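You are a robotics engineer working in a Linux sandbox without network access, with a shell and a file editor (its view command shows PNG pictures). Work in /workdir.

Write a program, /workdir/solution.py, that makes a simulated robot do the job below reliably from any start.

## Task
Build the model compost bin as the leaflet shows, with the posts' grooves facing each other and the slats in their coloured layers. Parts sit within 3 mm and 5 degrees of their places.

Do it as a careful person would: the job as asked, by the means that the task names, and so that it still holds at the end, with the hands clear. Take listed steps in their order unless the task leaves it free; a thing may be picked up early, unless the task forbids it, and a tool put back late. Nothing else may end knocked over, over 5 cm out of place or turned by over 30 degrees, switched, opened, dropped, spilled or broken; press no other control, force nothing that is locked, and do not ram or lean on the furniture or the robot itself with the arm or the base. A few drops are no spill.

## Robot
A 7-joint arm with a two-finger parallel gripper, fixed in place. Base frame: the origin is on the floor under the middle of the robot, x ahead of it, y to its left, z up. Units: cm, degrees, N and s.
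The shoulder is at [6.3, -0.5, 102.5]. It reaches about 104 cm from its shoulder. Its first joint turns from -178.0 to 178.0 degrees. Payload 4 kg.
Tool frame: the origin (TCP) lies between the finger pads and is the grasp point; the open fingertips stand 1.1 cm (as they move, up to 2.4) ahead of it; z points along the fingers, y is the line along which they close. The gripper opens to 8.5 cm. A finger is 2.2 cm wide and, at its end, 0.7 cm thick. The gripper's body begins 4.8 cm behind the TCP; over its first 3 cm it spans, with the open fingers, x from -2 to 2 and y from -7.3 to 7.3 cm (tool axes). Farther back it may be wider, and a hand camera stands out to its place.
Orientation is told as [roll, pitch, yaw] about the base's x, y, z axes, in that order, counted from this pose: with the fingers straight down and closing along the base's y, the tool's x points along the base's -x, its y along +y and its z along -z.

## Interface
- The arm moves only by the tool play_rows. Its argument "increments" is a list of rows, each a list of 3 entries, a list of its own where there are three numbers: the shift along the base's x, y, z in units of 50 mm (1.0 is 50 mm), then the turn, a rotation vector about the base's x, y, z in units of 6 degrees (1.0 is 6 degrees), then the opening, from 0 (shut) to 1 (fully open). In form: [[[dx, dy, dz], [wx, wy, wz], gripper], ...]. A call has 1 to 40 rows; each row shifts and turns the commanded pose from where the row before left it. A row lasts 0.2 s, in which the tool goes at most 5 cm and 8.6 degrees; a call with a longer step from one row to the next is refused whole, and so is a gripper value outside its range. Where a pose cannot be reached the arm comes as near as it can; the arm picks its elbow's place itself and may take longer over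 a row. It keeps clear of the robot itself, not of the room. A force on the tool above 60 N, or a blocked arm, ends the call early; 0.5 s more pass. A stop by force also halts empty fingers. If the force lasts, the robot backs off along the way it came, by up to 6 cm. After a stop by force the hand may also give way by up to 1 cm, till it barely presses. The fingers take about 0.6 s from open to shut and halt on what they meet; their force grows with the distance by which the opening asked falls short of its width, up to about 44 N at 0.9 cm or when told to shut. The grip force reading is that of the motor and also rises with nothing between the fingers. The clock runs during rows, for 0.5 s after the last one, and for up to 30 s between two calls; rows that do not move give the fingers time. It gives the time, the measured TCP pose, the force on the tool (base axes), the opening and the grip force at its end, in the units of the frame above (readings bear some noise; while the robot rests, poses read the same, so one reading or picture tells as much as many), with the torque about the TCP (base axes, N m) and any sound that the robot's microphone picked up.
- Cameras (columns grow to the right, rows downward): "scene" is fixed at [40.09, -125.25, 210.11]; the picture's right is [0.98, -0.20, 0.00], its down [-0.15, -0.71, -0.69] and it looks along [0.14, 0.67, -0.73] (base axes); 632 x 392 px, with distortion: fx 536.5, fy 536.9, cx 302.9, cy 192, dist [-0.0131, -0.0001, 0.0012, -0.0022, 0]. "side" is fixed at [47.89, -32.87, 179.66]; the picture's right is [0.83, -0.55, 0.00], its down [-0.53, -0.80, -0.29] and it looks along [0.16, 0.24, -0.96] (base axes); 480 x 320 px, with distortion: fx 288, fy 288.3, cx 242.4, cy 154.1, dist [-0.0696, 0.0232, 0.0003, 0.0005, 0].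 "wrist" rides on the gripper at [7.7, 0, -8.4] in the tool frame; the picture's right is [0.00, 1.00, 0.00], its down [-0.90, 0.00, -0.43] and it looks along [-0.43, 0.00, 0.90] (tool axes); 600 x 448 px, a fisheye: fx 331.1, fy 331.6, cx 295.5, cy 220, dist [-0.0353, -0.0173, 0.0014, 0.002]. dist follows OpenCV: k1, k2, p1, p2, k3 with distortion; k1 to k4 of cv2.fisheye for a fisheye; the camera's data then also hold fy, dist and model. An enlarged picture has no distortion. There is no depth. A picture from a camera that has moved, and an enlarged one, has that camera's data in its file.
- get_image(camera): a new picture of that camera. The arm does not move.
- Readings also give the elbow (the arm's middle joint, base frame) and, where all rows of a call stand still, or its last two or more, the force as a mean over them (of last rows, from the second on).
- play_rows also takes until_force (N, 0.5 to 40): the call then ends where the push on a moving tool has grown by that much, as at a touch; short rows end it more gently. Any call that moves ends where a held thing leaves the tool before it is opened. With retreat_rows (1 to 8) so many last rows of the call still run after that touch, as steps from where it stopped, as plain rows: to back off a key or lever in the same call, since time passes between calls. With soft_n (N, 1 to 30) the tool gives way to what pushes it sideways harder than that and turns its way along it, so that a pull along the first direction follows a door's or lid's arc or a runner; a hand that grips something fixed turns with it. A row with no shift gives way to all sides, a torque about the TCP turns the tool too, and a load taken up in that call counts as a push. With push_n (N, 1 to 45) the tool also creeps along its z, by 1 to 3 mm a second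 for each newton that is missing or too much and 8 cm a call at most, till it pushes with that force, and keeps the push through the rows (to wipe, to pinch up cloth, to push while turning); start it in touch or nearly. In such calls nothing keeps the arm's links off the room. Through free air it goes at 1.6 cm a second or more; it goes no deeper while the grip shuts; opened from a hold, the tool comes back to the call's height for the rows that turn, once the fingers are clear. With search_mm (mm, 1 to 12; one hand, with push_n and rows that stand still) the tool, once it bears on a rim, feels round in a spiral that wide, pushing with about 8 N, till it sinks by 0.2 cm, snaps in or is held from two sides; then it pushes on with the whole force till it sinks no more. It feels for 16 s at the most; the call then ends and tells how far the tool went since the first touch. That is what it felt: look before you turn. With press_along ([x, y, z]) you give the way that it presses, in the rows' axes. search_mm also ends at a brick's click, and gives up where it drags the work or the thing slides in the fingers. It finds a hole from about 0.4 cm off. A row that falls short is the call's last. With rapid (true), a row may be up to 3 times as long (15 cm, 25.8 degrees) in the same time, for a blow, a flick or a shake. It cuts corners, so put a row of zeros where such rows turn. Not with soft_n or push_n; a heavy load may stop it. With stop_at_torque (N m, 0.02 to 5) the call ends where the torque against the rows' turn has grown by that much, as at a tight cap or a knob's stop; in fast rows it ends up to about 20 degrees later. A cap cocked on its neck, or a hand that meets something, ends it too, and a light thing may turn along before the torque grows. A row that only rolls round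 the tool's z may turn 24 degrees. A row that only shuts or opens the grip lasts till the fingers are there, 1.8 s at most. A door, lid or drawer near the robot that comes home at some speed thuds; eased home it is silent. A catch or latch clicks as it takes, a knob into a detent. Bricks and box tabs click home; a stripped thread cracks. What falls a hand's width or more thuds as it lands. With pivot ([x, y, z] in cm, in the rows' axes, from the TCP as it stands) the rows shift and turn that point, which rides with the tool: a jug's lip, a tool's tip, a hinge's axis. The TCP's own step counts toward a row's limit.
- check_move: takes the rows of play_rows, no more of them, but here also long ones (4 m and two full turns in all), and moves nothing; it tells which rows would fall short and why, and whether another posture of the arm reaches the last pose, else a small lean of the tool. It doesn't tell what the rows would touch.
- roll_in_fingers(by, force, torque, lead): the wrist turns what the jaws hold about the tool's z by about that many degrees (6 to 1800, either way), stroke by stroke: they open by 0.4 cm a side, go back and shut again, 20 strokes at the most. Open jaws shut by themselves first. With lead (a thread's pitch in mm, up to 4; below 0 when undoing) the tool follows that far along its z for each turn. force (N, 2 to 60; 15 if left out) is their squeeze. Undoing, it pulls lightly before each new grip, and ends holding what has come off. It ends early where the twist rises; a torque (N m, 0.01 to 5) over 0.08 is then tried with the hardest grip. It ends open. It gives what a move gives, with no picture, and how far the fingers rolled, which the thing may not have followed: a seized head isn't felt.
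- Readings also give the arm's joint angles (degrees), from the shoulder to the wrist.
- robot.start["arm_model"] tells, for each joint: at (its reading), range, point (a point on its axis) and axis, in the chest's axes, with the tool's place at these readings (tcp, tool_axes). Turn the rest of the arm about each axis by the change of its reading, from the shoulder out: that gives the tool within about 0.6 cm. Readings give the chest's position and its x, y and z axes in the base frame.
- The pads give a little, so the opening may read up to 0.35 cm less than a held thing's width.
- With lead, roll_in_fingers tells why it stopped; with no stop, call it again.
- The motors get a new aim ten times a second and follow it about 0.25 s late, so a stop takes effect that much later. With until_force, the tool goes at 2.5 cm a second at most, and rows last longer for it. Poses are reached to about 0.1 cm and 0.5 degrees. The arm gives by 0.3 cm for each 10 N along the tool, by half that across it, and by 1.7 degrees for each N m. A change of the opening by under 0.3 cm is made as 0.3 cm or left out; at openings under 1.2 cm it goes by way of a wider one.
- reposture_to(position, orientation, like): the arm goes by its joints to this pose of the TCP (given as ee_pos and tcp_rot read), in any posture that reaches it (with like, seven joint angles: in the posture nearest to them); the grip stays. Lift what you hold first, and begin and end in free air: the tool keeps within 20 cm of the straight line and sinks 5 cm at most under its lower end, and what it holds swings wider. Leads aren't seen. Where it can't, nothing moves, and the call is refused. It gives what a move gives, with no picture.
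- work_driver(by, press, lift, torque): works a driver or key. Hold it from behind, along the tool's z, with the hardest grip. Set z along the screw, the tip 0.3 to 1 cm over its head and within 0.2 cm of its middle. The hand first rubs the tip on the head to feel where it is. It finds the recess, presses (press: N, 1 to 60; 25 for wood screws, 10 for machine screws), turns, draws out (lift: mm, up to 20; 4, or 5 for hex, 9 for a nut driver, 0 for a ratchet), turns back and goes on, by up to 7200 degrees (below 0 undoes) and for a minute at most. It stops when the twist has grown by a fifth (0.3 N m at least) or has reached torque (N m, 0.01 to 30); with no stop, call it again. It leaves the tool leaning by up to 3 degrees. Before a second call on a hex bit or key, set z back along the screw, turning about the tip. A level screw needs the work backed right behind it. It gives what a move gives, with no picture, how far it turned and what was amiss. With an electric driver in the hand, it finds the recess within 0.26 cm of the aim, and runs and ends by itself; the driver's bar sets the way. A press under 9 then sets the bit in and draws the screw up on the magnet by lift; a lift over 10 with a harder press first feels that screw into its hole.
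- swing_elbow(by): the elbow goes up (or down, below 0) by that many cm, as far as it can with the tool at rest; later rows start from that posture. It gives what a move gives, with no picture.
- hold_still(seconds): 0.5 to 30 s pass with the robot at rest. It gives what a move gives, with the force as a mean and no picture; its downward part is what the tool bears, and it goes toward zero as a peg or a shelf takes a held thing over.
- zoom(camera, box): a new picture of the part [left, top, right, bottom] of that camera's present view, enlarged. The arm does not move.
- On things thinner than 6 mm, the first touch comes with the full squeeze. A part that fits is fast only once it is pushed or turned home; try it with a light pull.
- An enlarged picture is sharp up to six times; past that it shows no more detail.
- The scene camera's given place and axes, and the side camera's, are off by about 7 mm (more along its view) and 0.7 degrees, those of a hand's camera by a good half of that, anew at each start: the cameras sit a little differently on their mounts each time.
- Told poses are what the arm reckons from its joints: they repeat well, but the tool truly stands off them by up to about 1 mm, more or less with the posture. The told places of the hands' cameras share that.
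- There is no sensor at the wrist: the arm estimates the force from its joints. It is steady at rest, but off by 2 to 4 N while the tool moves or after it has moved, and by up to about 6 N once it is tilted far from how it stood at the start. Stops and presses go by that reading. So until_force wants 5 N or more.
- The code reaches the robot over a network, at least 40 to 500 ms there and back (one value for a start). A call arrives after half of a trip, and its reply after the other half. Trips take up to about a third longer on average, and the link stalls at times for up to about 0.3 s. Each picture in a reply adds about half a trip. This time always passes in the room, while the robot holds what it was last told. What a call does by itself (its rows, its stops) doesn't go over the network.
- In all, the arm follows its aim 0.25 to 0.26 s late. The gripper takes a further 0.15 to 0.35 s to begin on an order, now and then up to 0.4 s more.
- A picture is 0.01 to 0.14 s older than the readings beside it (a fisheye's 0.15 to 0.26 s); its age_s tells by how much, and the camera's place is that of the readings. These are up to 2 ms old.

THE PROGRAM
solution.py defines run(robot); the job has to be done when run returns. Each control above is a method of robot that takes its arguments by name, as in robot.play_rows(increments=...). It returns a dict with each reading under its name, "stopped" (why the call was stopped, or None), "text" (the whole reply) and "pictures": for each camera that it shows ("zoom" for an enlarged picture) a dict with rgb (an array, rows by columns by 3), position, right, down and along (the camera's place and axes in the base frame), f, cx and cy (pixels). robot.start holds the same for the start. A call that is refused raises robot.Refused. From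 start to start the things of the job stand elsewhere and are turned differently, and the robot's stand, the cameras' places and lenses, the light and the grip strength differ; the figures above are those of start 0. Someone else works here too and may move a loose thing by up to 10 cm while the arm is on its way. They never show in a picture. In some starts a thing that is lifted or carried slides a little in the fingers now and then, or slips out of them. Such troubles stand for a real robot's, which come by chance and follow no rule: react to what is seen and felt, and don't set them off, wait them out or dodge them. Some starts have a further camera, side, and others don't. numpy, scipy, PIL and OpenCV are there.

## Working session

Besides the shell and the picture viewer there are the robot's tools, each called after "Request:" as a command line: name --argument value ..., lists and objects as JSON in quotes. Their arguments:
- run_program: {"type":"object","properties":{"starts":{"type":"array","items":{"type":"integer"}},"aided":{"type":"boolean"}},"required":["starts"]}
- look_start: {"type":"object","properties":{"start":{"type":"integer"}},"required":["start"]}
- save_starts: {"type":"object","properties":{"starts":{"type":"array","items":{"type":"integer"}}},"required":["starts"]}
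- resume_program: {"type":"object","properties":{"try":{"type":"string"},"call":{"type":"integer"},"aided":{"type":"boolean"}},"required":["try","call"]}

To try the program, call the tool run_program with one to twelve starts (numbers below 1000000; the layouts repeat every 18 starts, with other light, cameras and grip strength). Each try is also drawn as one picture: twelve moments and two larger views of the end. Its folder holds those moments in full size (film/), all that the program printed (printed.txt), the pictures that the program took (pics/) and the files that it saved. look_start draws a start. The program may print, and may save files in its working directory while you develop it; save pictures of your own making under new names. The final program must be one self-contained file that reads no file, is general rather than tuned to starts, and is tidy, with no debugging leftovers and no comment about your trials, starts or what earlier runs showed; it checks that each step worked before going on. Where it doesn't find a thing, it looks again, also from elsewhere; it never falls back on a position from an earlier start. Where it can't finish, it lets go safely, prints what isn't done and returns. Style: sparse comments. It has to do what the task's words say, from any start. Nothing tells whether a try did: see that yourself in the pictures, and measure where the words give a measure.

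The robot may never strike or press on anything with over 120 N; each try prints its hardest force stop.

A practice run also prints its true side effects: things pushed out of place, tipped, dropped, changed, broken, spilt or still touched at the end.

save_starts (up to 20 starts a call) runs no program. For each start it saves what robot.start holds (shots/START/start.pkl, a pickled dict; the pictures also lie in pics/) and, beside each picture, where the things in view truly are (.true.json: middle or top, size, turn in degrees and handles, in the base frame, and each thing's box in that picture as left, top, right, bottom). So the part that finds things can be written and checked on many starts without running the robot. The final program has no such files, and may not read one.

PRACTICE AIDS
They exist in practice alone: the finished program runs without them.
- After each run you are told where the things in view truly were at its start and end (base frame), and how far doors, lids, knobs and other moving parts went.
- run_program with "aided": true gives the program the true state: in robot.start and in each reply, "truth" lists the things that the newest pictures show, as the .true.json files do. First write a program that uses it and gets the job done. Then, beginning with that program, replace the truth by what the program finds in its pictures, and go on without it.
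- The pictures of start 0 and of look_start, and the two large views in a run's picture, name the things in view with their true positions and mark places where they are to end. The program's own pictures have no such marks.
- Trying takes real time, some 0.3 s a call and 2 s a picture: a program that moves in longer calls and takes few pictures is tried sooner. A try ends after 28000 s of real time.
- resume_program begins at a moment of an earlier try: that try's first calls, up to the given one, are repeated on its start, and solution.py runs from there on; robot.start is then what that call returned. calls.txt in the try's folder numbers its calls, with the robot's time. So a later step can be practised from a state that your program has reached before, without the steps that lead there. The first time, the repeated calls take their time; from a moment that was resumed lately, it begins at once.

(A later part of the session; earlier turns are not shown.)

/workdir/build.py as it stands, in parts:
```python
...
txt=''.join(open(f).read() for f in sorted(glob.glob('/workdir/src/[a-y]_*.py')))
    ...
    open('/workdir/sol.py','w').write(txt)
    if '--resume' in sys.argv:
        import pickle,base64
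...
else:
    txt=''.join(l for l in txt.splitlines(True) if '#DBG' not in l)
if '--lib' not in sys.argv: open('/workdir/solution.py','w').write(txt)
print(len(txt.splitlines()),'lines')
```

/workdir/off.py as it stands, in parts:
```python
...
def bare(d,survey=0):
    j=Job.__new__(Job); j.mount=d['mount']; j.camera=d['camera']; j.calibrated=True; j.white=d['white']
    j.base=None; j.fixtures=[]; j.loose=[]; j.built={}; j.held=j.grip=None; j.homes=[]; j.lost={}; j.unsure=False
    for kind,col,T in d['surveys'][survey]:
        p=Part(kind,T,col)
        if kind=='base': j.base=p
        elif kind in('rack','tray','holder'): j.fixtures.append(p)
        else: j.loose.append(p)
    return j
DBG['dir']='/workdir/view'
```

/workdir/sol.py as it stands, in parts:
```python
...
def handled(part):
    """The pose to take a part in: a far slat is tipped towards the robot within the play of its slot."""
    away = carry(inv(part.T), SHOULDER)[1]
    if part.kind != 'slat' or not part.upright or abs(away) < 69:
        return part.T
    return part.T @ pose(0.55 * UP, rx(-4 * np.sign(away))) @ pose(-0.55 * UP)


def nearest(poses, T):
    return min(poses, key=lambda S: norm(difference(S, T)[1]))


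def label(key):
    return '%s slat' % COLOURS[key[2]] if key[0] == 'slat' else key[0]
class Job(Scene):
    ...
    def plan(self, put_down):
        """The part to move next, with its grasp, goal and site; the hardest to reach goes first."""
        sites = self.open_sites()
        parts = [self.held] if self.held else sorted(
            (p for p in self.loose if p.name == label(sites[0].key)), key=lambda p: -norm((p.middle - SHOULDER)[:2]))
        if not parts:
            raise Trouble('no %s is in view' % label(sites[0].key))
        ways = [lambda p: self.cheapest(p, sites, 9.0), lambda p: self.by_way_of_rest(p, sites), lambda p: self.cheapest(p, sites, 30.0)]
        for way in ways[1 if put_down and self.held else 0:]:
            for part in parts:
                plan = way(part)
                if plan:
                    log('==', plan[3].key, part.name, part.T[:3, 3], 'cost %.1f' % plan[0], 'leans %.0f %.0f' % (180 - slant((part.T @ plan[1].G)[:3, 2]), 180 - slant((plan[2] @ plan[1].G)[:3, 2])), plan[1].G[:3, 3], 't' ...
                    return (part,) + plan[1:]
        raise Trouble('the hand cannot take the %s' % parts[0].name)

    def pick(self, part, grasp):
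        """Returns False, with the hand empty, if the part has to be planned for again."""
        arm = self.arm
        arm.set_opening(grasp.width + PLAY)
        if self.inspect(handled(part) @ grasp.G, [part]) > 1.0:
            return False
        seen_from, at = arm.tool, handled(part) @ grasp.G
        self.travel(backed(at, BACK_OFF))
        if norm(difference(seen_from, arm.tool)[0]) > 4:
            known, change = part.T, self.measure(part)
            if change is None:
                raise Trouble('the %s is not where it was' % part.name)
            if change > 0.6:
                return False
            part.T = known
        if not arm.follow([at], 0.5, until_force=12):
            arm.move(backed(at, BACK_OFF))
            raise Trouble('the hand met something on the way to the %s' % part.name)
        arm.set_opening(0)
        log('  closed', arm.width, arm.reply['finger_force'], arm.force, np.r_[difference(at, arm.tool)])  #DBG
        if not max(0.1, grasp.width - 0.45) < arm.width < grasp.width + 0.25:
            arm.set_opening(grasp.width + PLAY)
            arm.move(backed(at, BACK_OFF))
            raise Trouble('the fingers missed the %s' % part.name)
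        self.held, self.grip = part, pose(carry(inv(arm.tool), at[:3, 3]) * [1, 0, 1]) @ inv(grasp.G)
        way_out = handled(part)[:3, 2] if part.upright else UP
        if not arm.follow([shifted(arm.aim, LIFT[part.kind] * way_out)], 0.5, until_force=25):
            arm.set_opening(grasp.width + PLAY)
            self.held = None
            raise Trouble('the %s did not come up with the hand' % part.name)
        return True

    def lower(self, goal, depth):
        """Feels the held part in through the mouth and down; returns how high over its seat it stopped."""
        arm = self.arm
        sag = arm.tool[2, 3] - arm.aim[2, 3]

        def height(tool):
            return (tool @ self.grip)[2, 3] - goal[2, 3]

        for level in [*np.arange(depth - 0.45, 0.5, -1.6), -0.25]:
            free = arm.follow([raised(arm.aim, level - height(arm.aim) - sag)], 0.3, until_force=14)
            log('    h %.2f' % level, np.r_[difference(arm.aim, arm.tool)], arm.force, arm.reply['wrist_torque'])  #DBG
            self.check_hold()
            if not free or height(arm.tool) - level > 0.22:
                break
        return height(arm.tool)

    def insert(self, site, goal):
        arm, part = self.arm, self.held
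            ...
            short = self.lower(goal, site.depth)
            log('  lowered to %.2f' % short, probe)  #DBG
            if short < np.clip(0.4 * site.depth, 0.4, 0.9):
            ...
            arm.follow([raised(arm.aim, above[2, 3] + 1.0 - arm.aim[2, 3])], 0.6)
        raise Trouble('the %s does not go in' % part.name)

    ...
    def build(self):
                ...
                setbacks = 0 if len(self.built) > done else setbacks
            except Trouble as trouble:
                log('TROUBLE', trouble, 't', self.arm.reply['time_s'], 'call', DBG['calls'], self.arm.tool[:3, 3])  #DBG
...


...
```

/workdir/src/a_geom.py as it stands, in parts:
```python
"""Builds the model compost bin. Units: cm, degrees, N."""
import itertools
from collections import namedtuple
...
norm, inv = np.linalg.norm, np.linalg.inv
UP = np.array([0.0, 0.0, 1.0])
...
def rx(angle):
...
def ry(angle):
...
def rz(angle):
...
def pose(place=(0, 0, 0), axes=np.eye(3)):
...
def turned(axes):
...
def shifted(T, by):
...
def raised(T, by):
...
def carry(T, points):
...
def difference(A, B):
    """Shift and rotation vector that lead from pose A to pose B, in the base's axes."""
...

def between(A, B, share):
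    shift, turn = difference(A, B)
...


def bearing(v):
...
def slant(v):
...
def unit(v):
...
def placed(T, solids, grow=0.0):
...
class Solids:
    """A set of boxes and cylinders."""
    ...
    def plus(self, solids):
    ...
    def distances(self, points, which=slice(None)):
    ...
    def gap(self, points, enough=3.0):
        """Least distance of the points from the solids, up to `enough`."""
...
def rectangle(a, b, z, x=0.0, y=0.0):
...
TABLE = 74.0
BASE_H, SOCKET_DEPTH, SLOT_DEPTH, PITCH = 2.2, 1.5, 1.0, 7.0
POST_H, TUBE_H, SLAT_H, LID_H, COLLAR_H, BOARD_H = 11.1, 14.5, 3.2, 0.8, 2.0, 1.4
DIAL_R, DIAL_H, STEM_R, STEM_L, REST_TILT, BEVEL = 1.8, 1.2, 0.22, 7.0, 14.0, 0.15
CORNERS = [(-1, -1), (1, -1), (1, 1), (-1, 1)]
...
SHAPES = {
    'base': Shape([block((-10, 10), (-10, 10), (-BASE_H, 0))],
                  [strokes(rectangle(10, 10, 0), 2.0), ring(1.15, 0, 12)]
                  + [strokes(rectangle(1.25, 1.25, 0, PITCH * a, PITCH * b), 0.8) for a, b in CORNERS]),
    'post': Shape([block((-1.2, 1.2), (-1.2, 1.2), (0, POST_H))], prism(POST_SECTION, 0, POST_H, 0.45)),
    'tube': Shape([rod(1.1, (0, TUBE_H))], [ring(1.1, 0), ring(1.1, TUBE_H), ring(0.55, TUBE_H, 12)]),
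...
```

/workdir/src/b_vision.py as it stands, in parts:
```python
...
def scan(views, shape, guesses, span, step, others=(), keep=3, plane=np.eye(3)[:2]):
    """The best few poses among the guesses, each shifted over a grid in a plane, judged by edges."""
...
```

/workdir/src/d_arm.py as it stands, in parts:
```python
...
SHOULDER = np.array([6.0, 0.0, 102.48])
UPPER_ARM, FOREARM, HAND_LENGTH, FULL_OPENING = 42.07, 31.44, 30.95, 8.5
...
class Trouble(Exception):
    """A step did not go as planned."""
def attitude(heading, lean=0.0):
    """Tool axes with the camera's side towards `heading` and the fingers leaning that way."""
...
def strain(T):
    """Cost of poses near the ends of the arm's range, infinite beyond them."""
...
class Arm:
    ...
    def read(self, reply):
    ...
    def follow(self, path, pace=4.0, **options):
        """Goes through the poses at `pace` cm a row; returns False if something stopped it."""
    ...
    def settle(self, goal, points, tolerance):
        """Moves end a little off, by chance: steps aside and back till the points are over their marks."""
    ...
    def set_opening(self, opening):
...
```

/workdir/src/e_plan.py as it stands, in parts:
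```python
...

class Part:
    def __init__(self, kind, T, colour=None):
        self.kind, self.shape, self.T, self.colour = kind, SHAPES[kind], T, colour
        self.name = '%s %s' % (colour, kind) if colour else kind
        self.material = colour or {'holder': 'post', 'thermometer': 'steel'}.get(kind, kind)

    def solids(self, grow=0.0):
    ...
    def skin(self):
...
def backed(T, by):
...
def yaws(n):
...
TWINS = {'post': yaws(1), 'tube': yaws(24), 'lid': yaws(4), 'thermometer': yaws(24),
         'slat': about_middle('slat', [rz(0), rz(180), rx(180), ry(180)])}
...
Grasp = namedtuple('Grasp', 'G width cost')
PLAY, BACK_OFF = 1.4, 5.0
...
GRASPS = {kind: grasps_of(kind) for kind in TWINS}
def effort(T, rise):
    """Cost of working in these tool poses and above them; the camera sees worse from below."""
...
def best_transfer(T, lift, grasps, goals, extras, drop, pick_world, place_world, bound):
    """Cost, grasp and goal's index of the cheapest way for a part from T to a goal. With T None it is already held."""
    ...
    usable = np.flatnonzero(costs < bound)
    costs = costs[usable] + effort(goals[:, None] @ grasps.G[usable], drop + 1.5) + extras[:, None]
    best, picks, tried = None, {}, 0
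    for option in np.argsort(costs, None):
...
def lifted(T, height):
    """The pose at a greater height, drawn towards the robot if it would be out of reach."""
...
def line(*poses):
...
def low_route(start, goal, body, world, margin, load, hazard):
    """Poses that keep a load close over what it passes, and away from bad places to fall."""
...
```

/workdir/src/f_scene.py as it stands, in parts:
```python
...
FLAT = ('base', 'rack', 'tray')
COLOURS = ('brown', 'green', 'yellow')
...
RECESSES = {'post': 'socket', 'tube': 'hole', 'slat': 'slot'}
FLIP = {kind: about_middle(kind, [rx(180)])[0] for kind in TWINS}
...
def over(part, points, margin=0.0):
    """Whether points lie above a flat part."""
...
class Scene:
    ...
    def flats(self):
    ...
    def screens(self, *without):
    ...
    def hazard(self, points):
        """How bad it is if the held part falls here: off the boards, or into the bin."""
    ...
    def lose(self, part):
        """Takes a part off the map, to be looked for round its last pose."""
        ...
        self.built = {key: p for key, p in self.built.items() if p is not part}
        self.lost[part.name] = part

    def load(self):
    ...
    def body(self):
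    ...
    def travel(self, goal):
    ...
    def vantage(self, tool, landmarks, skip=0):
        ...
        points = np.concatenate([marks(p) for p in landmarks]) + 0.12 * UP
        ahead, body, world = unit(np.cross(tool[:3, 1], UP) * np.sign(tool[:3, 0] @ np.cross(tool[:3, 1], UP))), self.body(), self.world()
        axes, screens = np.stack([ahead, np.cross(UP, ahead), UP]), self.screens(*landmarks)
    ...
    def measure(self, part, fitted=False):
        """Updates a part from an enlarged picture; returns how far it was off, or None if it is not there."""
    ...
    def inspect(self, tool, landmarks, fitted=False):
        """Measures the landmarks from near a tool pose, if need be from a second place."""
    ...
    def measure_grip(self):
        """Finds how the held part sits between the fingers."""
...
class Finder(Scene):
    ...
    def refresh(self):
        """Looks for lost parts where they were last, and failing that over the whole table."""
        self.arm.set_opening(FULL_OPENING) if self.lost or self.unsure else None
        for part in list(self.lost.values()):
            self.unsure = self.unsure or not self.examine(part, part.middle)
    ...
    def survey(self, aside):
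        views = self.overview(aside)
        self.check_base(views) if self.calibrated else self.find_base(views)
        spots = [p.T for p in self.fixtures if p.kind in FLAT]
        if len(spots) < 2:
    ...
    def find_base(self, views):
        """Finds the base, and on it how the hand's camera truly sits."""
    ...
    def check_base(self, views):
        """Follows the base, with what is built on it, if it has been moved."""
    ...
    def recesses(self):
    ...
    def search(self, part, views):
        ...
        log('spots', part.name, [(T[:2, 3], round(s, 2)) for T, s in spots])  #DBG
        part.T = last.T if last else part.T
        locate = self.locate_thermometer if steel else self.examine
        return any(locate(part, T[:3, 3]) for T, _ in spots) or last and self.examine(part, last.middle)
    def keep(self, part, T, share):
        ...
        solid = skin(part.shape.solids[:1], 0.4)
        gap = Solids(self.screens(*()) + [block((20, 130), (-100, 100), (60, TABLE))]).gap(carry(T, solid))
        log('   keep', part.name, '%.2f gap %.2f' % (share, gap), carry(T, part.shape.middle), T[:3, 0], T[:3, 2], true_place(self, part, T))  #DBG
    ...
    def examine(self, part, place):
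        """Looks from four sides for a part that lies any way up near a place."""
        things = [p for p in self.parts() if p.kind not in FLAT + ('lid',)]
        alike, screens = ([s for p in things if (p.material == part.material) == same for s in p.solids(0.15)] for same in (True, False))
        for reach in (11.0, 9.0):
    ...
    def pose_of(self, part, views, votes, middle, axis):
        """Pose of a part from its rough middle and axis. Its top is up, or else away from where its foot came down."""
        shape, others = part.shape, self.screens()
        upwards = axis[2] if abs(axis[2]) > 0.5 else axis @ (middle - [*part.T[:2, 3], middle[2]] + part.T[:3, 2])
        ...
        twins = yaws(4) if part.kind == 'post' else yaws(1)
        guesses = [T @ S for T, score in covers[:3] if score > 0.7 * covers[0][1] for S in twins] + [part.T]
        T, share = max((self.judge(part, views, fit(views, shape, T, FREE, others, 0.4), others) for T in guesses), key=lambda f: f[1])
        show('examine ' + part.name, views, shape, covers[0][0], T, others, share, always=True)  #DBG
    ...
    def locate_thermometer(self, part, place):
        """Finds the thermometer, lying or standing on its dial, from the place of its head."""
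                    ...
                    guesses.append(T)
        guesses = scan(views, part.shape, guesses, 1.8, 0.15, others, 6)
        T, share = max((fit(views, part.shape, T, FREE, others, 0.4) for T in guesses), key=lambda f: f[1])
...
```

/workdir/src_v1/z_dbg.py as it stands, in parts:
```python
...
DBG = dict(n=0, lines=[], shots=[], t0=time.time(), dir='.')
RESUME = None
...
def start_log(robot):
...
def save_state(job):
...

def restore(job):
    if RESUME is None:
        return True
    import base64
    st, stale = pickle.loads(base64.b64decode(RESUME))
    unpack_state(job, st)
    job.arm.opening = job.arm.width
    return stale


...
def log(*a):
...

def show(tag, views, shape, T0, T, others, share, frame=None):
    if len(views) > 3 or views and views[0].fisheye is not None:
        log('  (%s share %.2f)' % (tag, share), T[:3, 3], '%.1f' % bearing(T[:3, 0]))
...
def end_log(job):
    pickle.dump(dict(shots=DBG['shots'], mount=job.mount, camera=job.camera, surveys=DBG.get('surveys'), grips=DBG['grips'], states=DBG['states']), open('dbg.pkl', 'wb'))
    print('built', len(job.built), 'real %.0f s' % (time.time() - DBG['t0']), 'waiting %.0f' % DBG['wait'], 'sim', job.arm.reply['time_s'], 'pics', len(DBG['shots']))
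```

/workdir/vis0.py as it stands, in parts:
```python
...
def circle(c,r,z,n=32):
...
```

```bash
cd /workdir && python - <<'E'
s=open('src/f_scene.py').read()
s=s.replace("unit(np.cross(tool[:3, 1], UP) * np.sign(tool[:3, 0] @ np.cross(tool[:3, 1], UP)))","unit(tool[:3, 0] * [1, 1, 0])")
s=s.replace("for S in twins] + [part.T]\n","for S in twins] + part.hints\n")
s=s.replace("guesses = scan(views, part.shape, guesses, 1.8, 0.15, others, 6)","guesses = scan(views, part.shape, guesses, 1.8, 0.15, others, 6) + part.hints")
s=s.replace('''        things = [p for p in self.parts() if p.kind not in FLAT + ('lid',)]
''','''        if part.kind == 'thermometer' and self.locate_thermometer(part, part.T[:3, 3]):
            return True
        things = [p for p in self.parts() if p.kind not in FLAT + ('lid',)]
''')
s=s.replace("self.screens(*())","self.screens()")
s=s.replace('''        self.lost[part.name] = part
''','''        self.lost[part.name], part.hints = part, [part.T] + part.hints[:2]
''')
s=s.replace('''        part.T = last.T if last else part.T
''','''        part = last or part
''')
s=s.replace('''        self.arm.set_opening(FULL_OPENING) if self.lost or self.unsure else None
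''','''        if self.lost or self.unsure:
            self.arm.set_opening(FULL_OPENING)
''')
s=s.replace("        self.check_base(views) if self.calibrated else self.find_base(views)\n","        (self.check_base if self.calibrated else self.find_base)(views)\n")
open('src/f_scene.py','w').write(s)
s=open('src/e_plan.py').read()
s=s.replace("    costs = costs[usable] + effort(goals[:, None] @ grasps.G[usable], drop + 1.5) + extras[:, None]\n","    costs = costs[usable] + [effort(goal @ grasps.G[usable], drop + 1.5) + extra for goal, extra in zip(goals, extras)]\n")
s=s.replace('''class Part:
    def __init__(self, kind, T, colour=None):
        self.kind, self.shape, self.T, self.colour = kind, SHAPES[kind], T, colour
''','''class Part:
    """A thing in pose T; `hints` are poses to try first if it gets lost."""

    def __init__(self, kind, T, colour=None):
        self.kind, self.shape, self.T, self.colour, self.hints = kind, SHAPES[kind], T, colour, []
''')
open('src/e_plan.py','w').write(s)
s=open('src/a_geom.py').read()
s=s.replace('''def between(A, B, share):''','''def nearest(poses, T):
    return min(poses, key=lambda S: norm(difference(S, T)[1]))


def between(A, B, share):''')
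open('src/a_geom.py','w').write(s)
E
cat > src/g_job.py <<'E'


# ---------------------------------------------------------------- choosing the next move

STAGES = [[('post', k) for k in range(4)], [('tube',)], *[[('slat', k, layer) for k in range(4)] for layer in range(3)],
          [('lid',)], [('thermometer',)]]
LIFT = {'post': 2.5, 'tube': 2.5, 'slat': 3.8, 'lid': 2.5, 'thermometer': 2.5}
LYING = {'post': ry(90), 'tube': ry(90), 'slat': rx(90), 'lid': rz(0), 'thermometer': ry(90 - REST_TILT)}
REGRASP, DEAD_END, ANY_COST = 8.0, 45.0, 80.0


class Site:
    """Where a part goes: the landmarks that fix the place, how deep the part sinks in, and the cost from there on."""

    def __init__(self, goal, depth=0.0, landmarks=(), key=None, settled=None):
        self.goal, self.depth, self.landmarks, self.key, self.settled, self.cost = goal, depth, landmarks, key, settled or goal, 0.0

    def goals(self, kind):
        return self.goal() @ (yaws(4) if kind == 'post' and not self.key else TWINS[kind])


def upright_at(point, heading):
    return pose(point, rz(heading))


def recess(kind, T, depth, key=None, posture=np.eye(4)):
    mouth = Part(kind, T)
    return Site(lambda: upright_at(mouth.T[:3, 3] - depth * UP, bearing(mouth.T[:3, 0])) @ posture, depth, [mouth], key)


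def resting(shape, axes):
    """The pose with these axes that has the shape on the ground, its middle over the origin."""
    T = turned(axes) @ pose(-shape.middle)
    return raised(T, -carry(T, shape.skin)[:, 2].min())


def reach_of(part):
    return norm((part.middle - SHOULDER)[:2])


def handled(part):
    """The pose to take a part in: a far slat is tipped towards the robot within the play of its slot."""
    away = carry(inv(part.T), SHOULDER)[1]
    if part.kind != 'slat' or not part.upright or abs(away) < 69:
        return part.T
    return part.T @ pose(0.55 * UP, rx(-4 * np.sign(away))) @ pose(-0.55 * UP)


def label(key):
    return '%s slat' % COLOURS[key[2]] if key[0] == 'slat' else key[0]


class Planner(Finder):
    def __init__(self, robot):
        super().__init__(robot)
        self.failed_grasps = []

    def site(self, key):
        kind, base = key[0], self.base.T
        level = base[2, 3]
        if kind == 'post':
            a, b = CORNERS[key[1]]
            return recess('socket', base @ pose([PITCH * a, PITCH * b, 0], rz(90 * key[1])), SOCKET_DEPTH, key)
        if kind == 'tube':
            return recess('hole', base, SOCKET_DEPTH, key)
        if kind == 'slat':
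            posts = [self.built['post', k % 4] for k in (key[1], key[1] + 1)]

            def in_grooves():
                a, b = carry(posts[0].T, [0.8, 0, POST_H]), carry(posts[1].T, [0, 0.8, POST_H])
                return upright_at([*(a + b)[:2] / 2, level + SLAT_H * key[2]], bearing(b - a))

            return Site(in_grooves, POST_H - SOCKET_DEPTH - SLAT_H * key[2], posts, key)
        tube = self.built['tube',]
        height, depth = (POST_H, TUBE_H - POST_H) if kind == 'lid' else (TUBE_H, STEM_L)
        return Site(lambda: upright_at([*carry(tube.T, TUBE_H * UP)[:2], level - SOCKET_DEPTH + height], bearing(base[:3, 0])),
                    depth, [tube], key)

    def open_sites(self):
        keys = next((keys for keys in STAGES if any(k not in self.built for k in keys)), [])
        return [self.site(k) for k in keys if k not in self.built]

    def adopt(self):
        """Counts the loose parts that sit in their places as built."""
        for site, part in itertools.product(self.open_sites(), self.loose):
            if part.name == label(site.key) and part in self.loose and site.key not in self.built:
                goal = site.goal()
                off = Solids(placed(goal, part.shape.solids)).distances(part.skin).min(0).max()
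                if off < 0.4 and (part.kind != 'post' or norm(difference(goal, part.T)[1]) < 5):
                    log('  adopted', site.key, '%.2f' % off, np.r_[difference(nearest(site.goals(part.kind), part.T), part.T)])  #DBG
                    self.loose.remove(part)
                    self.built[site.key] = part
                    return self.adopt()

    def things(self, part):
        return [s for p in self.parts() if p is not part and p.kind not in FLAT for s in p.solids()]

    def room_for(self, part, axes):
        """The part's pose with these axes on the roomiest free place, if there is any."""
        holes = [s for r in self.recesses() for s in r.solids(0.6)] if part.kind == 'thermometer' else []
        things, T, found = Solids(self.things(part) + holes), resting(part.shape, axes), []
        for flat in self.flats()[part.kind not in ('post', 'tube'):]:
            for step in itertools.product(np.linspace(-0.8, 0.8, 9), np.linspace(-0.8, 0.8, 9), [0]):
                place = carry(flat.T, step * flat.shape.solids[0][1])
                points = carry(shifted(T, place), part.shape.skin)
                room = things.gap(points, 8.0) if over(flat, points, -0.2).all() else 0
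                if room > 1.0:
                    found.append((self.hazard(place) + strain(pose(place + 5 * UP, attitude(0))) - room / 2, place))
        return shifted(T, min(found, key=lambda f: f[0])[1]) if found else None

    def empty_recesses(self, part):
        things = Solids(self.things(part))
        return [r for r in self.recesses() if r.kind == RECESSES[part.kind] and things.gap(r.skin + UP) > 0.8]

    def rests(self, part):
        """Sites to put a part down and take it anew, each list a step further from the bin."""
        if part.kind in RECESSES:
            empty = sorted(self.empty_recesses(part), key=lambda r: abs(reach_of(r) - 52))
            yield [recess(r.kind, r.T, SLOT_DEPTH) for r in empty[:4]]
            if part.kind == 'slat':
                yield [recess(r.kind, r.T, SLOT_DEPTH, None, resting(part.shape, ry(-90))) for r in empty]
        sites = []
        for heading in range(0, {'slat': 180, 'lid': 90}.get(part.kind, 360), 30):
            T = self.room_for(part, rz(heading) @ LYING[part.kind])
            if T is not None:
                sites.append(Site(lambda T=T: T))
                if part.kind == 'thermometer' and part.T[2, 2] < -0.5:
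                    tip_up = T @ pose(-DIAL_R * T[2, :3] * [1, 1, 0]) @ turned(ry(REST_TILT + 10)) @ pose(DIAL_R * T[2, :3] * [1, 1, 0])
                    tip_up = raised(tip_up, carry(T, part.shape.skin)[:, 2].min() - carry(tip_up, part.shape.skin)[:, 2].min())
                    sites.append(Site(lambda T=tip_up: T, settled=lambda T=T: T))
        yield sites

    def clearance(self, part, T):
        """How far a part must rise from T to come free."""
        world, points = self.world(part), carry(T, part.shape.skin)
        return next((h for h in np.arange(LIFT[part.kind], 12, 0.5) if world.gap(points + h * UP) > 0.1), LIFT[part.kind])

    def transfer(self, part, T, sites, bound):
        """Cost, grasp, goal and site of the cheapest move of a part from T, or as it is held."""
        options = [(goal, site) for site in sites if site.cost < bound for goal in site.goals(part.kind)]
        if not options:
            return None
        world, grasps = self.world(part), GRASPS[part.kind]
        if T is None:
            grasps, lift, around = Grasp(inv(self.grip)[None], [self.arm.width], np.zeros(1)), 0, None
        else:
            lift, around = self.clearance(part, T), world.plus(placed(T, part.shape.solids))
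            for failed in self.failed_grasps:
                unlike = norm((T @ grasps.G - failed) * [3, 3, 3, 0.5], axis=(1, 2))
                grasps = grasps._replace(cost=grasps.cost + 6 * np.exp(-unlike ** 2))
        best = best_transfer(T, lift, grasps, [goal for goal, _ in options], [site.cost for _, site in options],
                             sites[0].depth, around, world, bound)
        return best and (*best[:2], *options[best[2]])

    def journey(self, part, T, sites, direct=True):
        """The first move of the cheapest way to one of the sites, with as many rests as it takes."""
        levels = [sites]
        best = self.transfer(part, T, sites, ANY_COST) if direct else None
        rests = self.rests(part)
        while not best or best[0] > REGRASP * len(levels):
            level = next(rests, None)
            if level is None:
                break
            for rest in level:
                onward = DEAD_END
                for later in levels:
                    onward = (self.transfer(part, rest.settled(), later, onward) or [onward])[0]
                rest.cost = REGRASP + onward
            levels.append(level)
            best = self.transfer(part, T, level, best[0] if best else ANY_COST) or best
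        return best

    def make_room(self, stuck):
        """A move that takes a neighbouring slat away from a part that the hand cannot get at."""
        def distance(thing):
            return Solids(thing.solids()).gap(stuck.skin, 30.0)

        slats = [p for p in self.loose if p.kind == 'slat' and p.upright and p is not stuck and distance(p) < 9]
        for slat in sorted(slats, key=distance):
            sites = []
            for r in self.empty_recesses(slat):
                if distance(r) > distance(slat) + 3:
                    sites.append(recess(r.kind, r.T, SLOT_DEPTH))
                    sites[-1].cost = 40 / distance(r)
            move = self.transfer(slat, handled(slat), sites, ANY_COST)
            if move:
                return slat, move
        return None

    def plan(self):
        """The part to move next and its move; fallen parts go first, then the hardest to reach."""
        sites = self.open_sites()
        parts = sorted((p for p in self.loose if p.name == label(sites[0].key)), key=lambda p: (p.upright, -reach_of(p)))
        if not parts:
            self.unsure = True
            raise Trouble('no %s is in view' % label(sites[0].key))
        for part in parts:
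            move = self.journey(part, handled(part), sites)
            if move:
                return part, move
        plan = self.make_room(parts[0])
        if not plan:
            self.lose(parts[0])
            raise Trouble('the hand cannot get at the %s' % parts[0].name)
        return plan


# ---------------------------------------------------------------- picking and placing

# The points of each part that enter first, and how far they may be off.
LEADING = {'post': (rectangle(1.2, 1.2, 0), 0.08), 'tube': ([[0, 0, 0]], 0.08), 'lid': ([[0, 0, 0]], 0.12),
           'slat': (rectangle(6.35, 0.3, 0), 0.18), 'thermometer': ([[0, 0, -STEM_L]], 0.25)}
PROBES = [(0, 0), (0, 0), (1, 0), (-1, 0), (0, 0.7), (0, -0.7), (2, 0), (-2, 0)]
MAX_SETBACKS, MAX_IDLE_STEPS = 5, 24


class Job(Planner):
    def pick(self, part, grasp):
        """Returns False, with the hand empty, if the part has to be planned for again."""
        arm = self.arm
        arm.set_opening(grasp.width + PLAY)
        if self.inspect(handled(part) @ grasp.G, [part]) > 1.0:
            return False
        seen_from, at = arm.tool, handled(part) @ grasp.G
        self.travel(backed(at, BACK_OFF))
        if norm(difference(seen_from, arm.tool)[0]) > 4:
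            known, change = part.T, self.measure(part)
            if change is None or change > 0.6:
                self.lose(part)
                return False
            part.T = known

        def give_up(reason):
            arm.set_opening(grasp.width + PLAY)
            self.held = None
            self.failed_grasps.append(at)
            self.lose(part)
            arm.move(backed(arm.aim, BACK_OFF), pace=1.5)
            raise Trouble(reason % part.name)

        to_the_floor = 0.2 if grasp.width == SLAT_H else 0.0
        if not arm.follow([raised(at, -to_the_floor)], 0.5, until_force=12):
            give_up('the hand met something on the way to the %s')
        arm.set_opening(0)
        log('  closed', arm.width, arm.reply['finger_force'], arm.force, np.r_[difference(at, arm.tool)])  #DBG
        if not max(0.1, grasp.width - 0.45) < arm.width < grasp.width + 0.25:
            give_up('the fingers missed the %s')
        self.held, self.grip, arm.loaded = part, pose(carry(inv(arm.tool), at[:3, 3]) * [1, 0, 1]) @ inv(grasp.G), True
        way_out = self.clearance(part, part.T) * (handled(part)[:3, 2] if part.upright else UP)
        if not arm.follow([shifted(arm.aim, way_out)], 0.5, until_force=25):
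            give_up('the %s did not come up with the hand')
        return True

    def lower(self, goal, depth):
        """Feels the held part in through the mouth and down; returns how high over its seat it stopped."""
        arm, middle = self.arm, self.held.shape.middle
        sag = arm.tool[2, 3] - arm.aim[2, 3]

        def height(tool):
            return (carry(tool @ self.grip, middle) - carry(goal, middle))[2]

        for level in [*np.arange(depth - 0.45, 0.5, -1.6), -0.25]:
            free = arm.follow([raised(arm.aim, level - height(arm.aim) - sag)], 0.3, until_force=14)
            log('    h %.2f' % level, np.r_[difference(arm.aim, arm.tool)], arm.force, arm.reply['wrist_torque'])  #DBG
            if not free or height(arm.tool) - level > 0.22:
                break
        return height(arm.tool)

    def insert(self, site, goal):
        arm, part = self.arm, self.held
        points, play = LEADING[part.kind]
        if slant(goal[:3, 2]) > 5:
            points = part.shape.skin[carry(resting(part.shape, goal[:3, :3]), part.shape.skin)[:, 2] < 0.05]
        for probe in PROBES:
            if site.landmarks:
                self.inspect(raised(goal, site.depth) @ inv(self.grip), site.landmarks)
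            else:
                self.travel(raised(goal, 3) @ inv(self.grip))
            self.measure_grip()
            goal = nearest(site.goals(part.kind), goal)
            above = raised(goal, site.depth + 0.8) @ inv(self.grip)
            above = shifted(above, rz(bearing(above[:3, 1]) - 90) @ [*probe, 0] * play)
            self.travel(above)
            if site.landmarks:
                arm.settle(above, carry(self.grip, points), 0.3 * play)
            short = self.lower(goal, site.depth)
            log('  lowered to %.2f' % short, probe)  #DBG
            if short < np.clip(0.4 * site.depth, 0.5, 0.9):
                return goal
            arm.follow([raised(arm.aim, above[2, 3] + 1.0 - arm.aim[2, 3])], 0.6)
        raise Trouble('the %s does not go in' % part.name)

    def release(self, T, rise):
        arm = self.arm
        arm.follow([raised(arm.aim, max(0.0, arm.tool[2, 3] - arm.aim[2, 3] - 0.05))])
        self.held.T, self.held = T, None
        arm.set_opening(arm.width + 1.0)
        arm.move(raised(arm.aim, rise), pace=1.5)

    def place(self, goal, site):
        """Puts the held part in a site, and looks at how it sits."""
        part = self.held
        part.hints = [part.T, goal]
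        goal = self.insert(site, goal)
        tool = self.arm.tool
        self.release(site.settled() @ inv(site.goal()) @ goal, max(4.0, site.depth + 1.5) if part.kind == 'slat' else 4.0)
        if site.key:
            self.inspect(tool, [part], fitted=True)
            self.adopt()
        if part in self.loose:
            self.lose(part)

    def let_go(self):
        """Lowers the held part till it touches, and opens the hand."""
        arm, part = self.arm, self.held
        low = carry(arm.aim, self.load())[:, 2].min()
        arm.follow([raised(arm.aim, TABLE - 0.3 - low)], 0.5, until_force=8)
        self.release(arm.tool @ self.grip, 4.0)
        self.lose(part)

    def put_down(self, anywhere):
        part = self.held
        move = None if anywhere else self.journey(part, None, self.open_sites(), False)
        note_move(self, part, move)  #DBG
        if move:
            return self.place(*move[2:])
        T = self.room_for(part, (self.arm.tool @ self.grip)[:3, :3])
        if T is not None:
            self.travel(raised(T, 3) @ inv(self.grip))
        self.let_go()

    def withdraw(self):
        """Raises the hand clear, and finds out whether it still holds its part."""
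        arm, part = self.arm, self.held
        arm.loaded = False
        arm.follow([arm.aim] * 3)
        if part and arm.width < 0.1:
            part.hints, part.T, self.held = [part.T] + part.hints[-1:], arm.tool @ self.grip, None
            self.lose(part)
        if self.held:
            arm.loaded = True
            arm.follow([raised(arm.aim, self.clearance(part, arm.tool @ self.grip))], 0.6, until_force=25)
        else:
            above = lifted(arm.aim, arm.aim[2, 3] + TABLE + 20 - carry(arm.aim, self.body())[:, 2].min())
            arm.follow([raised(arm.aim, 2.0)] + ([] if above is None else [above]), 2.0, until_force=25)

    def step(self):
        self.refresh()
        self.adopt()
        save_state(self)  #DBG
        if self.open_sites():
            part, move = self.plan()
            note_move(self, part, move)  #DBG
            if self.pick(part, move[1]):
                self.place(*move[2:])

    def to_do(self):
        return [label(key) for keys in STAGES for key in keys if key not in self.built]

    def build(self):
        """Works through the leaflet; returns why it gave up, if it did."""
        setbacks, idle, least, reason = 0, 0, len(self.to_do()), 'no headway'
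        restore(self)  #DBG
        while self.to_do() and setbacks <= MAX_SETBACKS and idle <= MAX_IDLE_STEPS:
            try:
                if setbacks:
                    self.withdraw()
                if self.held:
                    self.put_down(setbacks > 2)
                else:
                    self.step()
                setbacks = 0
            except (Trouble, self.robot.Refused) as trouble:
                log('TROUBLE', trouble, 't', self.arm.reply['time_s'], 'call', DBG['calls'], self.arm.tool[:3, 3])  #DBG
                print('trouble:', trouble)  #DBG
                setbacks, reason = setbacks + 1, trouble
            idle, least = (0, len(self.to_do())) if len(self.to_do()) < least else (idle + 1, least)
        return reason

    def finish(self):
        for action in (self.withdraw, lambda: self.held and self.let_go(), self.withdraw):
            with contextlib.suppress(Trouble, self.robot.Refused):
                action()


def run(robot):
    robot = start_log(robot)  #DBG
    job = Job(robot)
    try:  #DBG
        reason = job.build()
        job.finish()
    finally:  #DBG
        end_log(job)  #DBG
    if job.to_do():
        print('Not done (%s): %s' % (reason, ', '.join(job.to_do())))
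E
sed -i 's/^import itertools$/import contextlib\nimport itertools/' src/a_geom.py
python - <<'E'
s=open('/workdir/src/z_dbg.py').read()
s=s.replace('''def restore(job):
    if RESUME is None:
        return True
''','''def restore(job):
    if RESUME is None:
        return
''').replace('''    job.arm.opening = job.arm.width
    return stale
''','''    job.arm.opening = job.arm.width
    job.unsure = stale
''')
s=s.replace("def show(tag, views, shape, T0, T, others, share, frame=None):\n    if len(views) > 3 or views and views[0].fisheye is not None:","def show(tag, views, shape, T0, T, others, share, frame=None, always=False):\n    if not always and (len(views) > 3 or views and views[0].fisheye is not None):")
s=s.replace("grips=DBG['grips'], states=DBG['states'])","grips=DBG['grips'], states=DBG['states'], lumps=DBG.get('lumps'), white=job.white)")
s+='''

def pack_scene(job):
    return [(p.kind, p.colour, p.T) for p in job.parts()]


def truth_of(job):
    return job.robot.last.get('truth') or []


def true_place(job, part, T):
    c = carry(T, part.shape.middle)
    near = [t for t in truth_of(job) if part.kind in t.get('name', '')]
    if not near:
        return ''
    t = min(near, key=lambda t: norm(np.array(t.get('centre', t.get('middle'))) - c))
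    return 'truth - found %s %s' % (np.array(t.get('centre', t.get('middle'))) - c, {k: v for k, v in t.items() if k not in ('centre', 'box', 'middle')})


def note_lump(job, part, views, votes, centre, found):
    log('   lump', part.name, centre, 'shots', len(DBG['shots']) - len(views), len(DBG['shots']), found and (found[0], found[1][2]))
    DBG.setdefault('lumps', []).append(dict(shots=list(range(len(DBG['shots']) - len(views), len(DBG['shots']))), kind=part.kind, colour=part.colour,
                                            T=part.T, hints=list(part.hints), centre=centre, scene=pack_scene(job), truth=truth_of(job)))


def note_move(job, part, move):
    if move:
        cost, grasp, goal, site = move
        at = job.arm.tool if job.held else part.T @ grasp.G
        log('==', site.key or 'rest z%.0f %s' % (slant(goal[:3, 2]), goal[:2, 3]), part.name, part.middle, 'z%.0f' % slant(part.T[:3, 2]), 'cost %.1f' % cost,
            'leans %.0f %.0f' % tuple((180 - slant(T[:3, 2])) * np.sign(T[2, 0] + 0.001) for T in (at, goal @ grasp.G)), 'w %.1f' % grasp.width, grasp.G[:3, 3],
            't', job.arm.reply['time_s'], 'real %.0f' % (time.time() - DBG['t0']), 'call', DBG['calls'])


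DROPS = {}


def note_path(job, path):
    """Practice harness: lets go of the load somewhere along chosen carries."""
    if not job.held or len(path) < 4:
        return
    low = [carry(T, job.load())[:, 2].min() - TABLE for T in path]
    log('   carry', len(path), 'heights %.1f %.1f %.1f' % (min(low), np.median(low), max(low)))
    seed = int(abs(job.robot.start['ee_pos'][0] * 1000 + job.mount[0] * 1e6))
    rng = DBG.setdefault('rng', np.random.default_rng(seed))
    name = job.held.kind
    if job.held.upright and rng.random() < DROPS.get(name, 0) and DBG.get('dropped', 0) < DROPS.get('most', 99):
        DBG['dropped'] = DBG.get('dropped', 0) + 1
        k = int(rng.integers(1, len(path) + 1))
        arm = job.arm
        rows = []
        for A, B in zip([arm.aim] + path[:k], path[:k]):
            shift, turn = difference(A, B)
            n = int(max(norm(shift) / 3.0, norm(turn) / 8)) + 1
            rows += [[(shift / n / 5).tolist(), (turn / n / 6).tolist(), 0.0]] * n
        for r in range(max(0, len(rows) - 2), len(rows)):
            rows[r] = rows[r][:2] + [min(1.0, (arm.width + 1.5) / FULL_OPENING)]
        rows += [[[0, 0, 0], [0, 0, 0], rows[-1][2]]] * 4 + [[[0, 0, 0], [0, 0, 0], 0.0]] * 5
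        for r in range(0, len(rows), 40):
            arm.read(job.robot.play_rows(increments=rows[r:r + 40]))
        arm.aim = arm.tool
        log('   HARNESS dropped the', job.held.name, 'at', k, 'of', len(path), arm.tool[:3, 3], 'height %.1f' % low[k - 1])
        raise Trouble('harness drop')
'''
open('/workdir/src/z_dbg.py','w').write(s)
s=open('/workdir/build.py').read()
s=s.replace("    if '--resume' in sys.argv:","    if '--drops' in sys.argv:\n        txt=txt.replace('DROPS = {}','DROPS = dict(%s)'%sys.argv[sys.argv.index('--drops')+1])\n    if '--resume' in sys.argv:")
s=s.replace("    txt=''.join(l for l in txt.splitlines(True) if '#DBG' not in l)","    txt=''.join(l for l in txt.splitlines(True) if '#DBG' not in l)\n    txt=txt.replace('        reason = job.build()\\n        job.finish()','    reason = job.build()\\n    job.finish()')")
open('/workdir/build.py','w').write(s)
s=open('/workdir/off.py').read()
s=s.replace("j.lost={}; j.unsure=False","j.lost={}; j.unsure=False; j.failed_grasps=[]\n    j.arm=types.SimpleNamespace(reply=dict(time_s=0),width=0); j.robot=types.SimpleNamespace(last={})")
s=s.replace("    for kind,col,T in d['surveys'][survey]:","    for kind,col,T in (d['surveys'][survey] if isinstance(survey,int) else survey):")
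s=s.replace("    return j\n","""    for part, board in itertools.product(j.loose, j.fixtures):
        if part.kind in RECESSES and part.upright and board.kind in FLAT and over(board, part.middle):
            j.homes.append((RECESSES[part.kind], board.kind, inv(board.T) @ raised(part.T, SLOT_DEPTH)))
    return j
""")
open('/workdir/off.py','w').write(s)
E
cat > t3.py <<'E'
from off import *
import time,sys
def finish(j,upto):
    for keys in STAGES[:upto]:
        for k in keys:
            p=[p for p in j.loose if p.name==label(k)][0]
            j.loose.remove(p); p.T=j.site(k).goal(); j.built[k]=p
def simulate(j,steps=30,routes=False,until=None):
    n=0
    for n in range(steps):
        if not j.open_sites() or until is not None and until not in j.loose: break
        t=time.time()
        try: part,move=j.plan()
        except Trouble as e: print(e); return None
        note_move(j,part,move)
        cost,g,goal,site=move
        if routes:
            T=handled(part); start=raised(T@g.G,j.clearance(part,T)); end=raised(goal,site.depth+2.5)@g.G
            j.held,j.grip=part,inv(g.G); j.arm.width=g.width
            t1=time.time(); world=j.world(); body=j.body()
            path=low_route(start,end,body,world,min(1.5,0.8*min(world.gap(carry(T,body)) for T in (start,end))),j.load(),j.hazard)
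            if path:
                low=[carry(T,j.load())[:,2].min()-TABLE for T in path]
                print('     plan %.1fs route %.1fs'%(t1-t,time.time()-t1),len(path),np.round(low).astype(int))
                j.paths.append([carry(T@j.grip,part.shape.middle) for T in path])
            else: print('     NO LOW ROUTE')
            j.held=None
        part.T=site.settled()@inv(site.goal())@goal
        if part.kind=='slat' and part.T[2,2]<0: part.T=part.T@FLIP['slat']
        j.adopt()
    return n
if __name__=='__main__':
  sol.log=lambda *a: None if 'adopted' in a[0] else print(*a)
  for run in sys.argv[1:]:
    d=load(run); j=bare(d); j.paths=[]
    first=[p.skin for p in j.parts()]
    simulate(j,routes=True)
    im=np.full((800,1100,3),255,np.uint8)
    px=lambda p:(int(450-p[1]*10),int(1050-p[0]*10))
    for s in first:
        for p in s: cv2.circle(im,px(p),1,(180,180,180),-1)
    for k,path in enumerate(j.paths):
        col=tuple(int(c) for c in np.random.default_rng(k).integers(0,220,3))
        for a,b in zip(path,path[1:]): cv2.line(im,px(a),px(b),col,2)
    cv2.imwrite('view/routes.png',im[150:700])
E
python build.py --lib && time python t3.py 015_start1
```

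```text
2034 lines
== ('post', 3) post [ 46.57 -46.64  79.98] z0 cost 0.0 leans 0 0 w 2.4 [0.   0.   8.99] t 0 real 0 call 0
     plan 0.0s route 0.3s 32 [3 3 3 3 3 3 4 4 4 4 4 4 4 5 7 7 7 7 7 6 6 4 4 4 4 4 4 4 4 4 5 5]
== ('post', 1) post [ 47.36 -39.88  80.  ] z0 cost 0.0 leans 0 0 w 2.4 [0.   0.   8.99] t 0 real 0 call 0
     plan 0.0s route 0.2s 22 [3 3 3 3 3 3 4 4 4 4 6 7 7 7 7 7 6 4 4 4 5 5]
== ('post', 0) post [ 48.12 -33.13  79.98] z0 cost 0.0 leans -0 0 w 2.4 [0.   0.   8.99] t 0 real 0 call 0
     plan 0.0s route 0.2s 21 [3 3 3 3 3 3 3 3 3 3 3 3 3 3 3 3 4 4 4 5 5]
== ('post', 2) post [ 48.88 -26.35  79.98] z0 cost 0.0 leans 0 0 w 2.4 [0.   0.   8.99] t 0 real 1 call 0
     plan 0.0s route 0.3s 27 [3 3 3 3 3 2 2 2 2 2 2 2 2 2 3 4 4 4 4 4 4 4 4 4 4 5 5]
== ('tube',) tube [ 57.66 -27.35  81.71] z0 cost 0.0 leans 0 0 w 2.2 [ 0.   0.  12.4] t 0 real 1 call 0
     plan 0.0s route 0.1s 13 [3 3 3 3 4 4 4 4 4 4 4 5 5]
== ('slat', 1, 0) brown slat [73.51 11.01 75.99] z0 cost 1.2 leans 15 15 w 0.6 [-1.37  0.    4.07] t 0 real 3 call 0
     plan 2.3s route 0.4s 24 [ 4  3  5  5  4  4  4  4  4  5  5  5  5  6  5  5 14 14 14 14 14 14 14 14]
== ('slat', 3, 0) brown slat [68.53 11.02 76.01] z0 cost 1.1 leans 15 15 w 0.6 [-1.37  0.    4.07] t 0 real 5 call 0
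     plan 1.7s route 0.1s 23 [ 4  4  5  5  5  5  5  5  5  5  6  6  6  5  5  5  4  3  8 14 14 14 14]
== ('slat', 0, 0) brown slat [53.51 11.02 75.99] z0 cost 1.4 leans 15 15 w 0.6 [ 1.37 -0.    4.07] t 0 real 7 call 0
     plan 1.6s route 0.4s 34 [ 4  4  4  4  5  5  5  5  4  2  2  2  2  2  2  2  3  3  3  3  3  3  3  3  3  5  6  6  8  8 14 14 14 14]
== ('slat', 2, 0) brown slat [48.49 11.04 75.98] z0 cost 1.7 leans 15 15 w 0.6 [ 1.37 -0.    4.37] t 0 real 9 call 0
     plan 1.3s route 0.3s 21 [ 4  3  4  3  3  3  3  4  5  5  5  5  5  6  6  7 14 14 14 14 14]
== ('slat', 1, 1) green slat [63.51 26.68 76.03] z0 cost 1.0 leans 15 15 w 0.6 [-1.37  0.    4.07] t 0 real 11 call 0
     plan 2.0s route 0.3s 28 [ 4  4  4  4  4  4  4  4  5  5  5  4  4  4  4  4  5  7  7  7 14 14 14 14 14 14 14 14]
== ('slat', 3, 1) green slat [58.52 26.68 76.04] z0 cost 1.0 leans 15 15 w 0.6 [-1.37  0.    4.07] t 0 real 13 call 0
     plan 1.6s route 0.2s 27 [ 4  3  4  4  4  4  4  4  4  4  4  3  3  4  4  4  4  4  4  3  2  3 14 14 14 14 14]
== ('slat', 0, 1) green slat [63.51 11.   76.02] z0 cost 1.0 leans 15 15 w 0.6 [ 1.37 -0.    4.07] t 0 real 14 call 0
     plan 1.2s route 0.4s 38 [ 4  4  5  5  5  5  4  4  3  3  3  2  2  2  2  2  2  2  2  3  3  3  3  3  3  3  3  4  4  6  6  6  8  9 14 14 14 14]
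== ('slat', 2, 1) green slat [53.48 26.7  76.01] z0 cost 1.1 leans 10 10 w 0.6 [-2.25  0.    4.1 ] t 0 real 16 call 0
     plan 0.9s route 0.2s 25 [ 4  3  3  3  3  3  3  3  3  3  3  3  3  3  3  3  3  3  3  6 14 14 14 14 14]
== ('slat', 3, 2) yellow slat [73.51 26.69 75.99] z0 cost 0.5 leans 10 10 w 0.6 [-0.25  0.    4.1 ] t 0 real 16 call 0
     plan 0.1s route 0.2s 34 [ 4  3  3  3  3  3  3  3  3  3  3  3  4  5  5  5  5  3  3  3  4  4  4  4  4  4  3  2  4 14 14 14 14 14]
== ('slat', 0, 2) yellow slat [68.54 26.71 75.95] z0 cost 0.3 leans 0 0 w 0.6 [0.   0.   4.12] t 0 real 16 call 0
     plan 0.1s route 0.4s 48 [ 4  3  3  3  3  3  3  3  3  3  3  3  3  3  3  3  3  3  3  3  3  3  2  2  2  2  2  3  3  3  3  3  3  3  3  3  3  3  3  4  4  5  5  4 14 14 14 14]
== ('slat', 2, 2) yellow slat [58.51 11.04 75.99] z0 cost 0.3 leans 0 0 w 0.6 [0.   0.   4.12] t 0 real 17 call 0
     plan 0.1s route 0.2s 14 [ 4  3  3  3  3  3  3  3  4  7 14 14 14 14]
== ('slat', 1, 2) yellow slat [48.49 26.71 76.  ] z0 cost 0.3 leans 0 0 w 0.6 [0.   0.   4.12] t 0 real 17 call 0
     plan 0.1s route 0.2s 26 [ 4  3  3  3  3  3  3  3  3  3  3  3  3  3  4  4  4 12 12 12 12 14 14 14 14 14]
== ('lid',) lid [ 60.73 -46.95  76.96] z0 cost 0.2 leans 5 5 w 4.4 [0.1  0.03 3.33] t 0 real 17 call 0
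     plan 0.0s route 0.3s 25 [ 4  3  3  3  3  3  4 10 10 10 10 10 14 14 14 14 17 17 17 17 17 17 17 18 18]
== ('thermometer',) thermometer [ 65.66 -27.22  76.37] z76 cost 4.6 leans 64 -12 w 3.6 [-0.27  0.    2.26] t 0 real 18 call 0
     plan 0.2s route 0.4s 23 [ 4  4  4  4  4  4  4  4  4  3  3  3  3  8  8 14 14 14 16 17 17 18 18]
real	0m20.024s
user	0m19.503s
sys	0m0.451s
```

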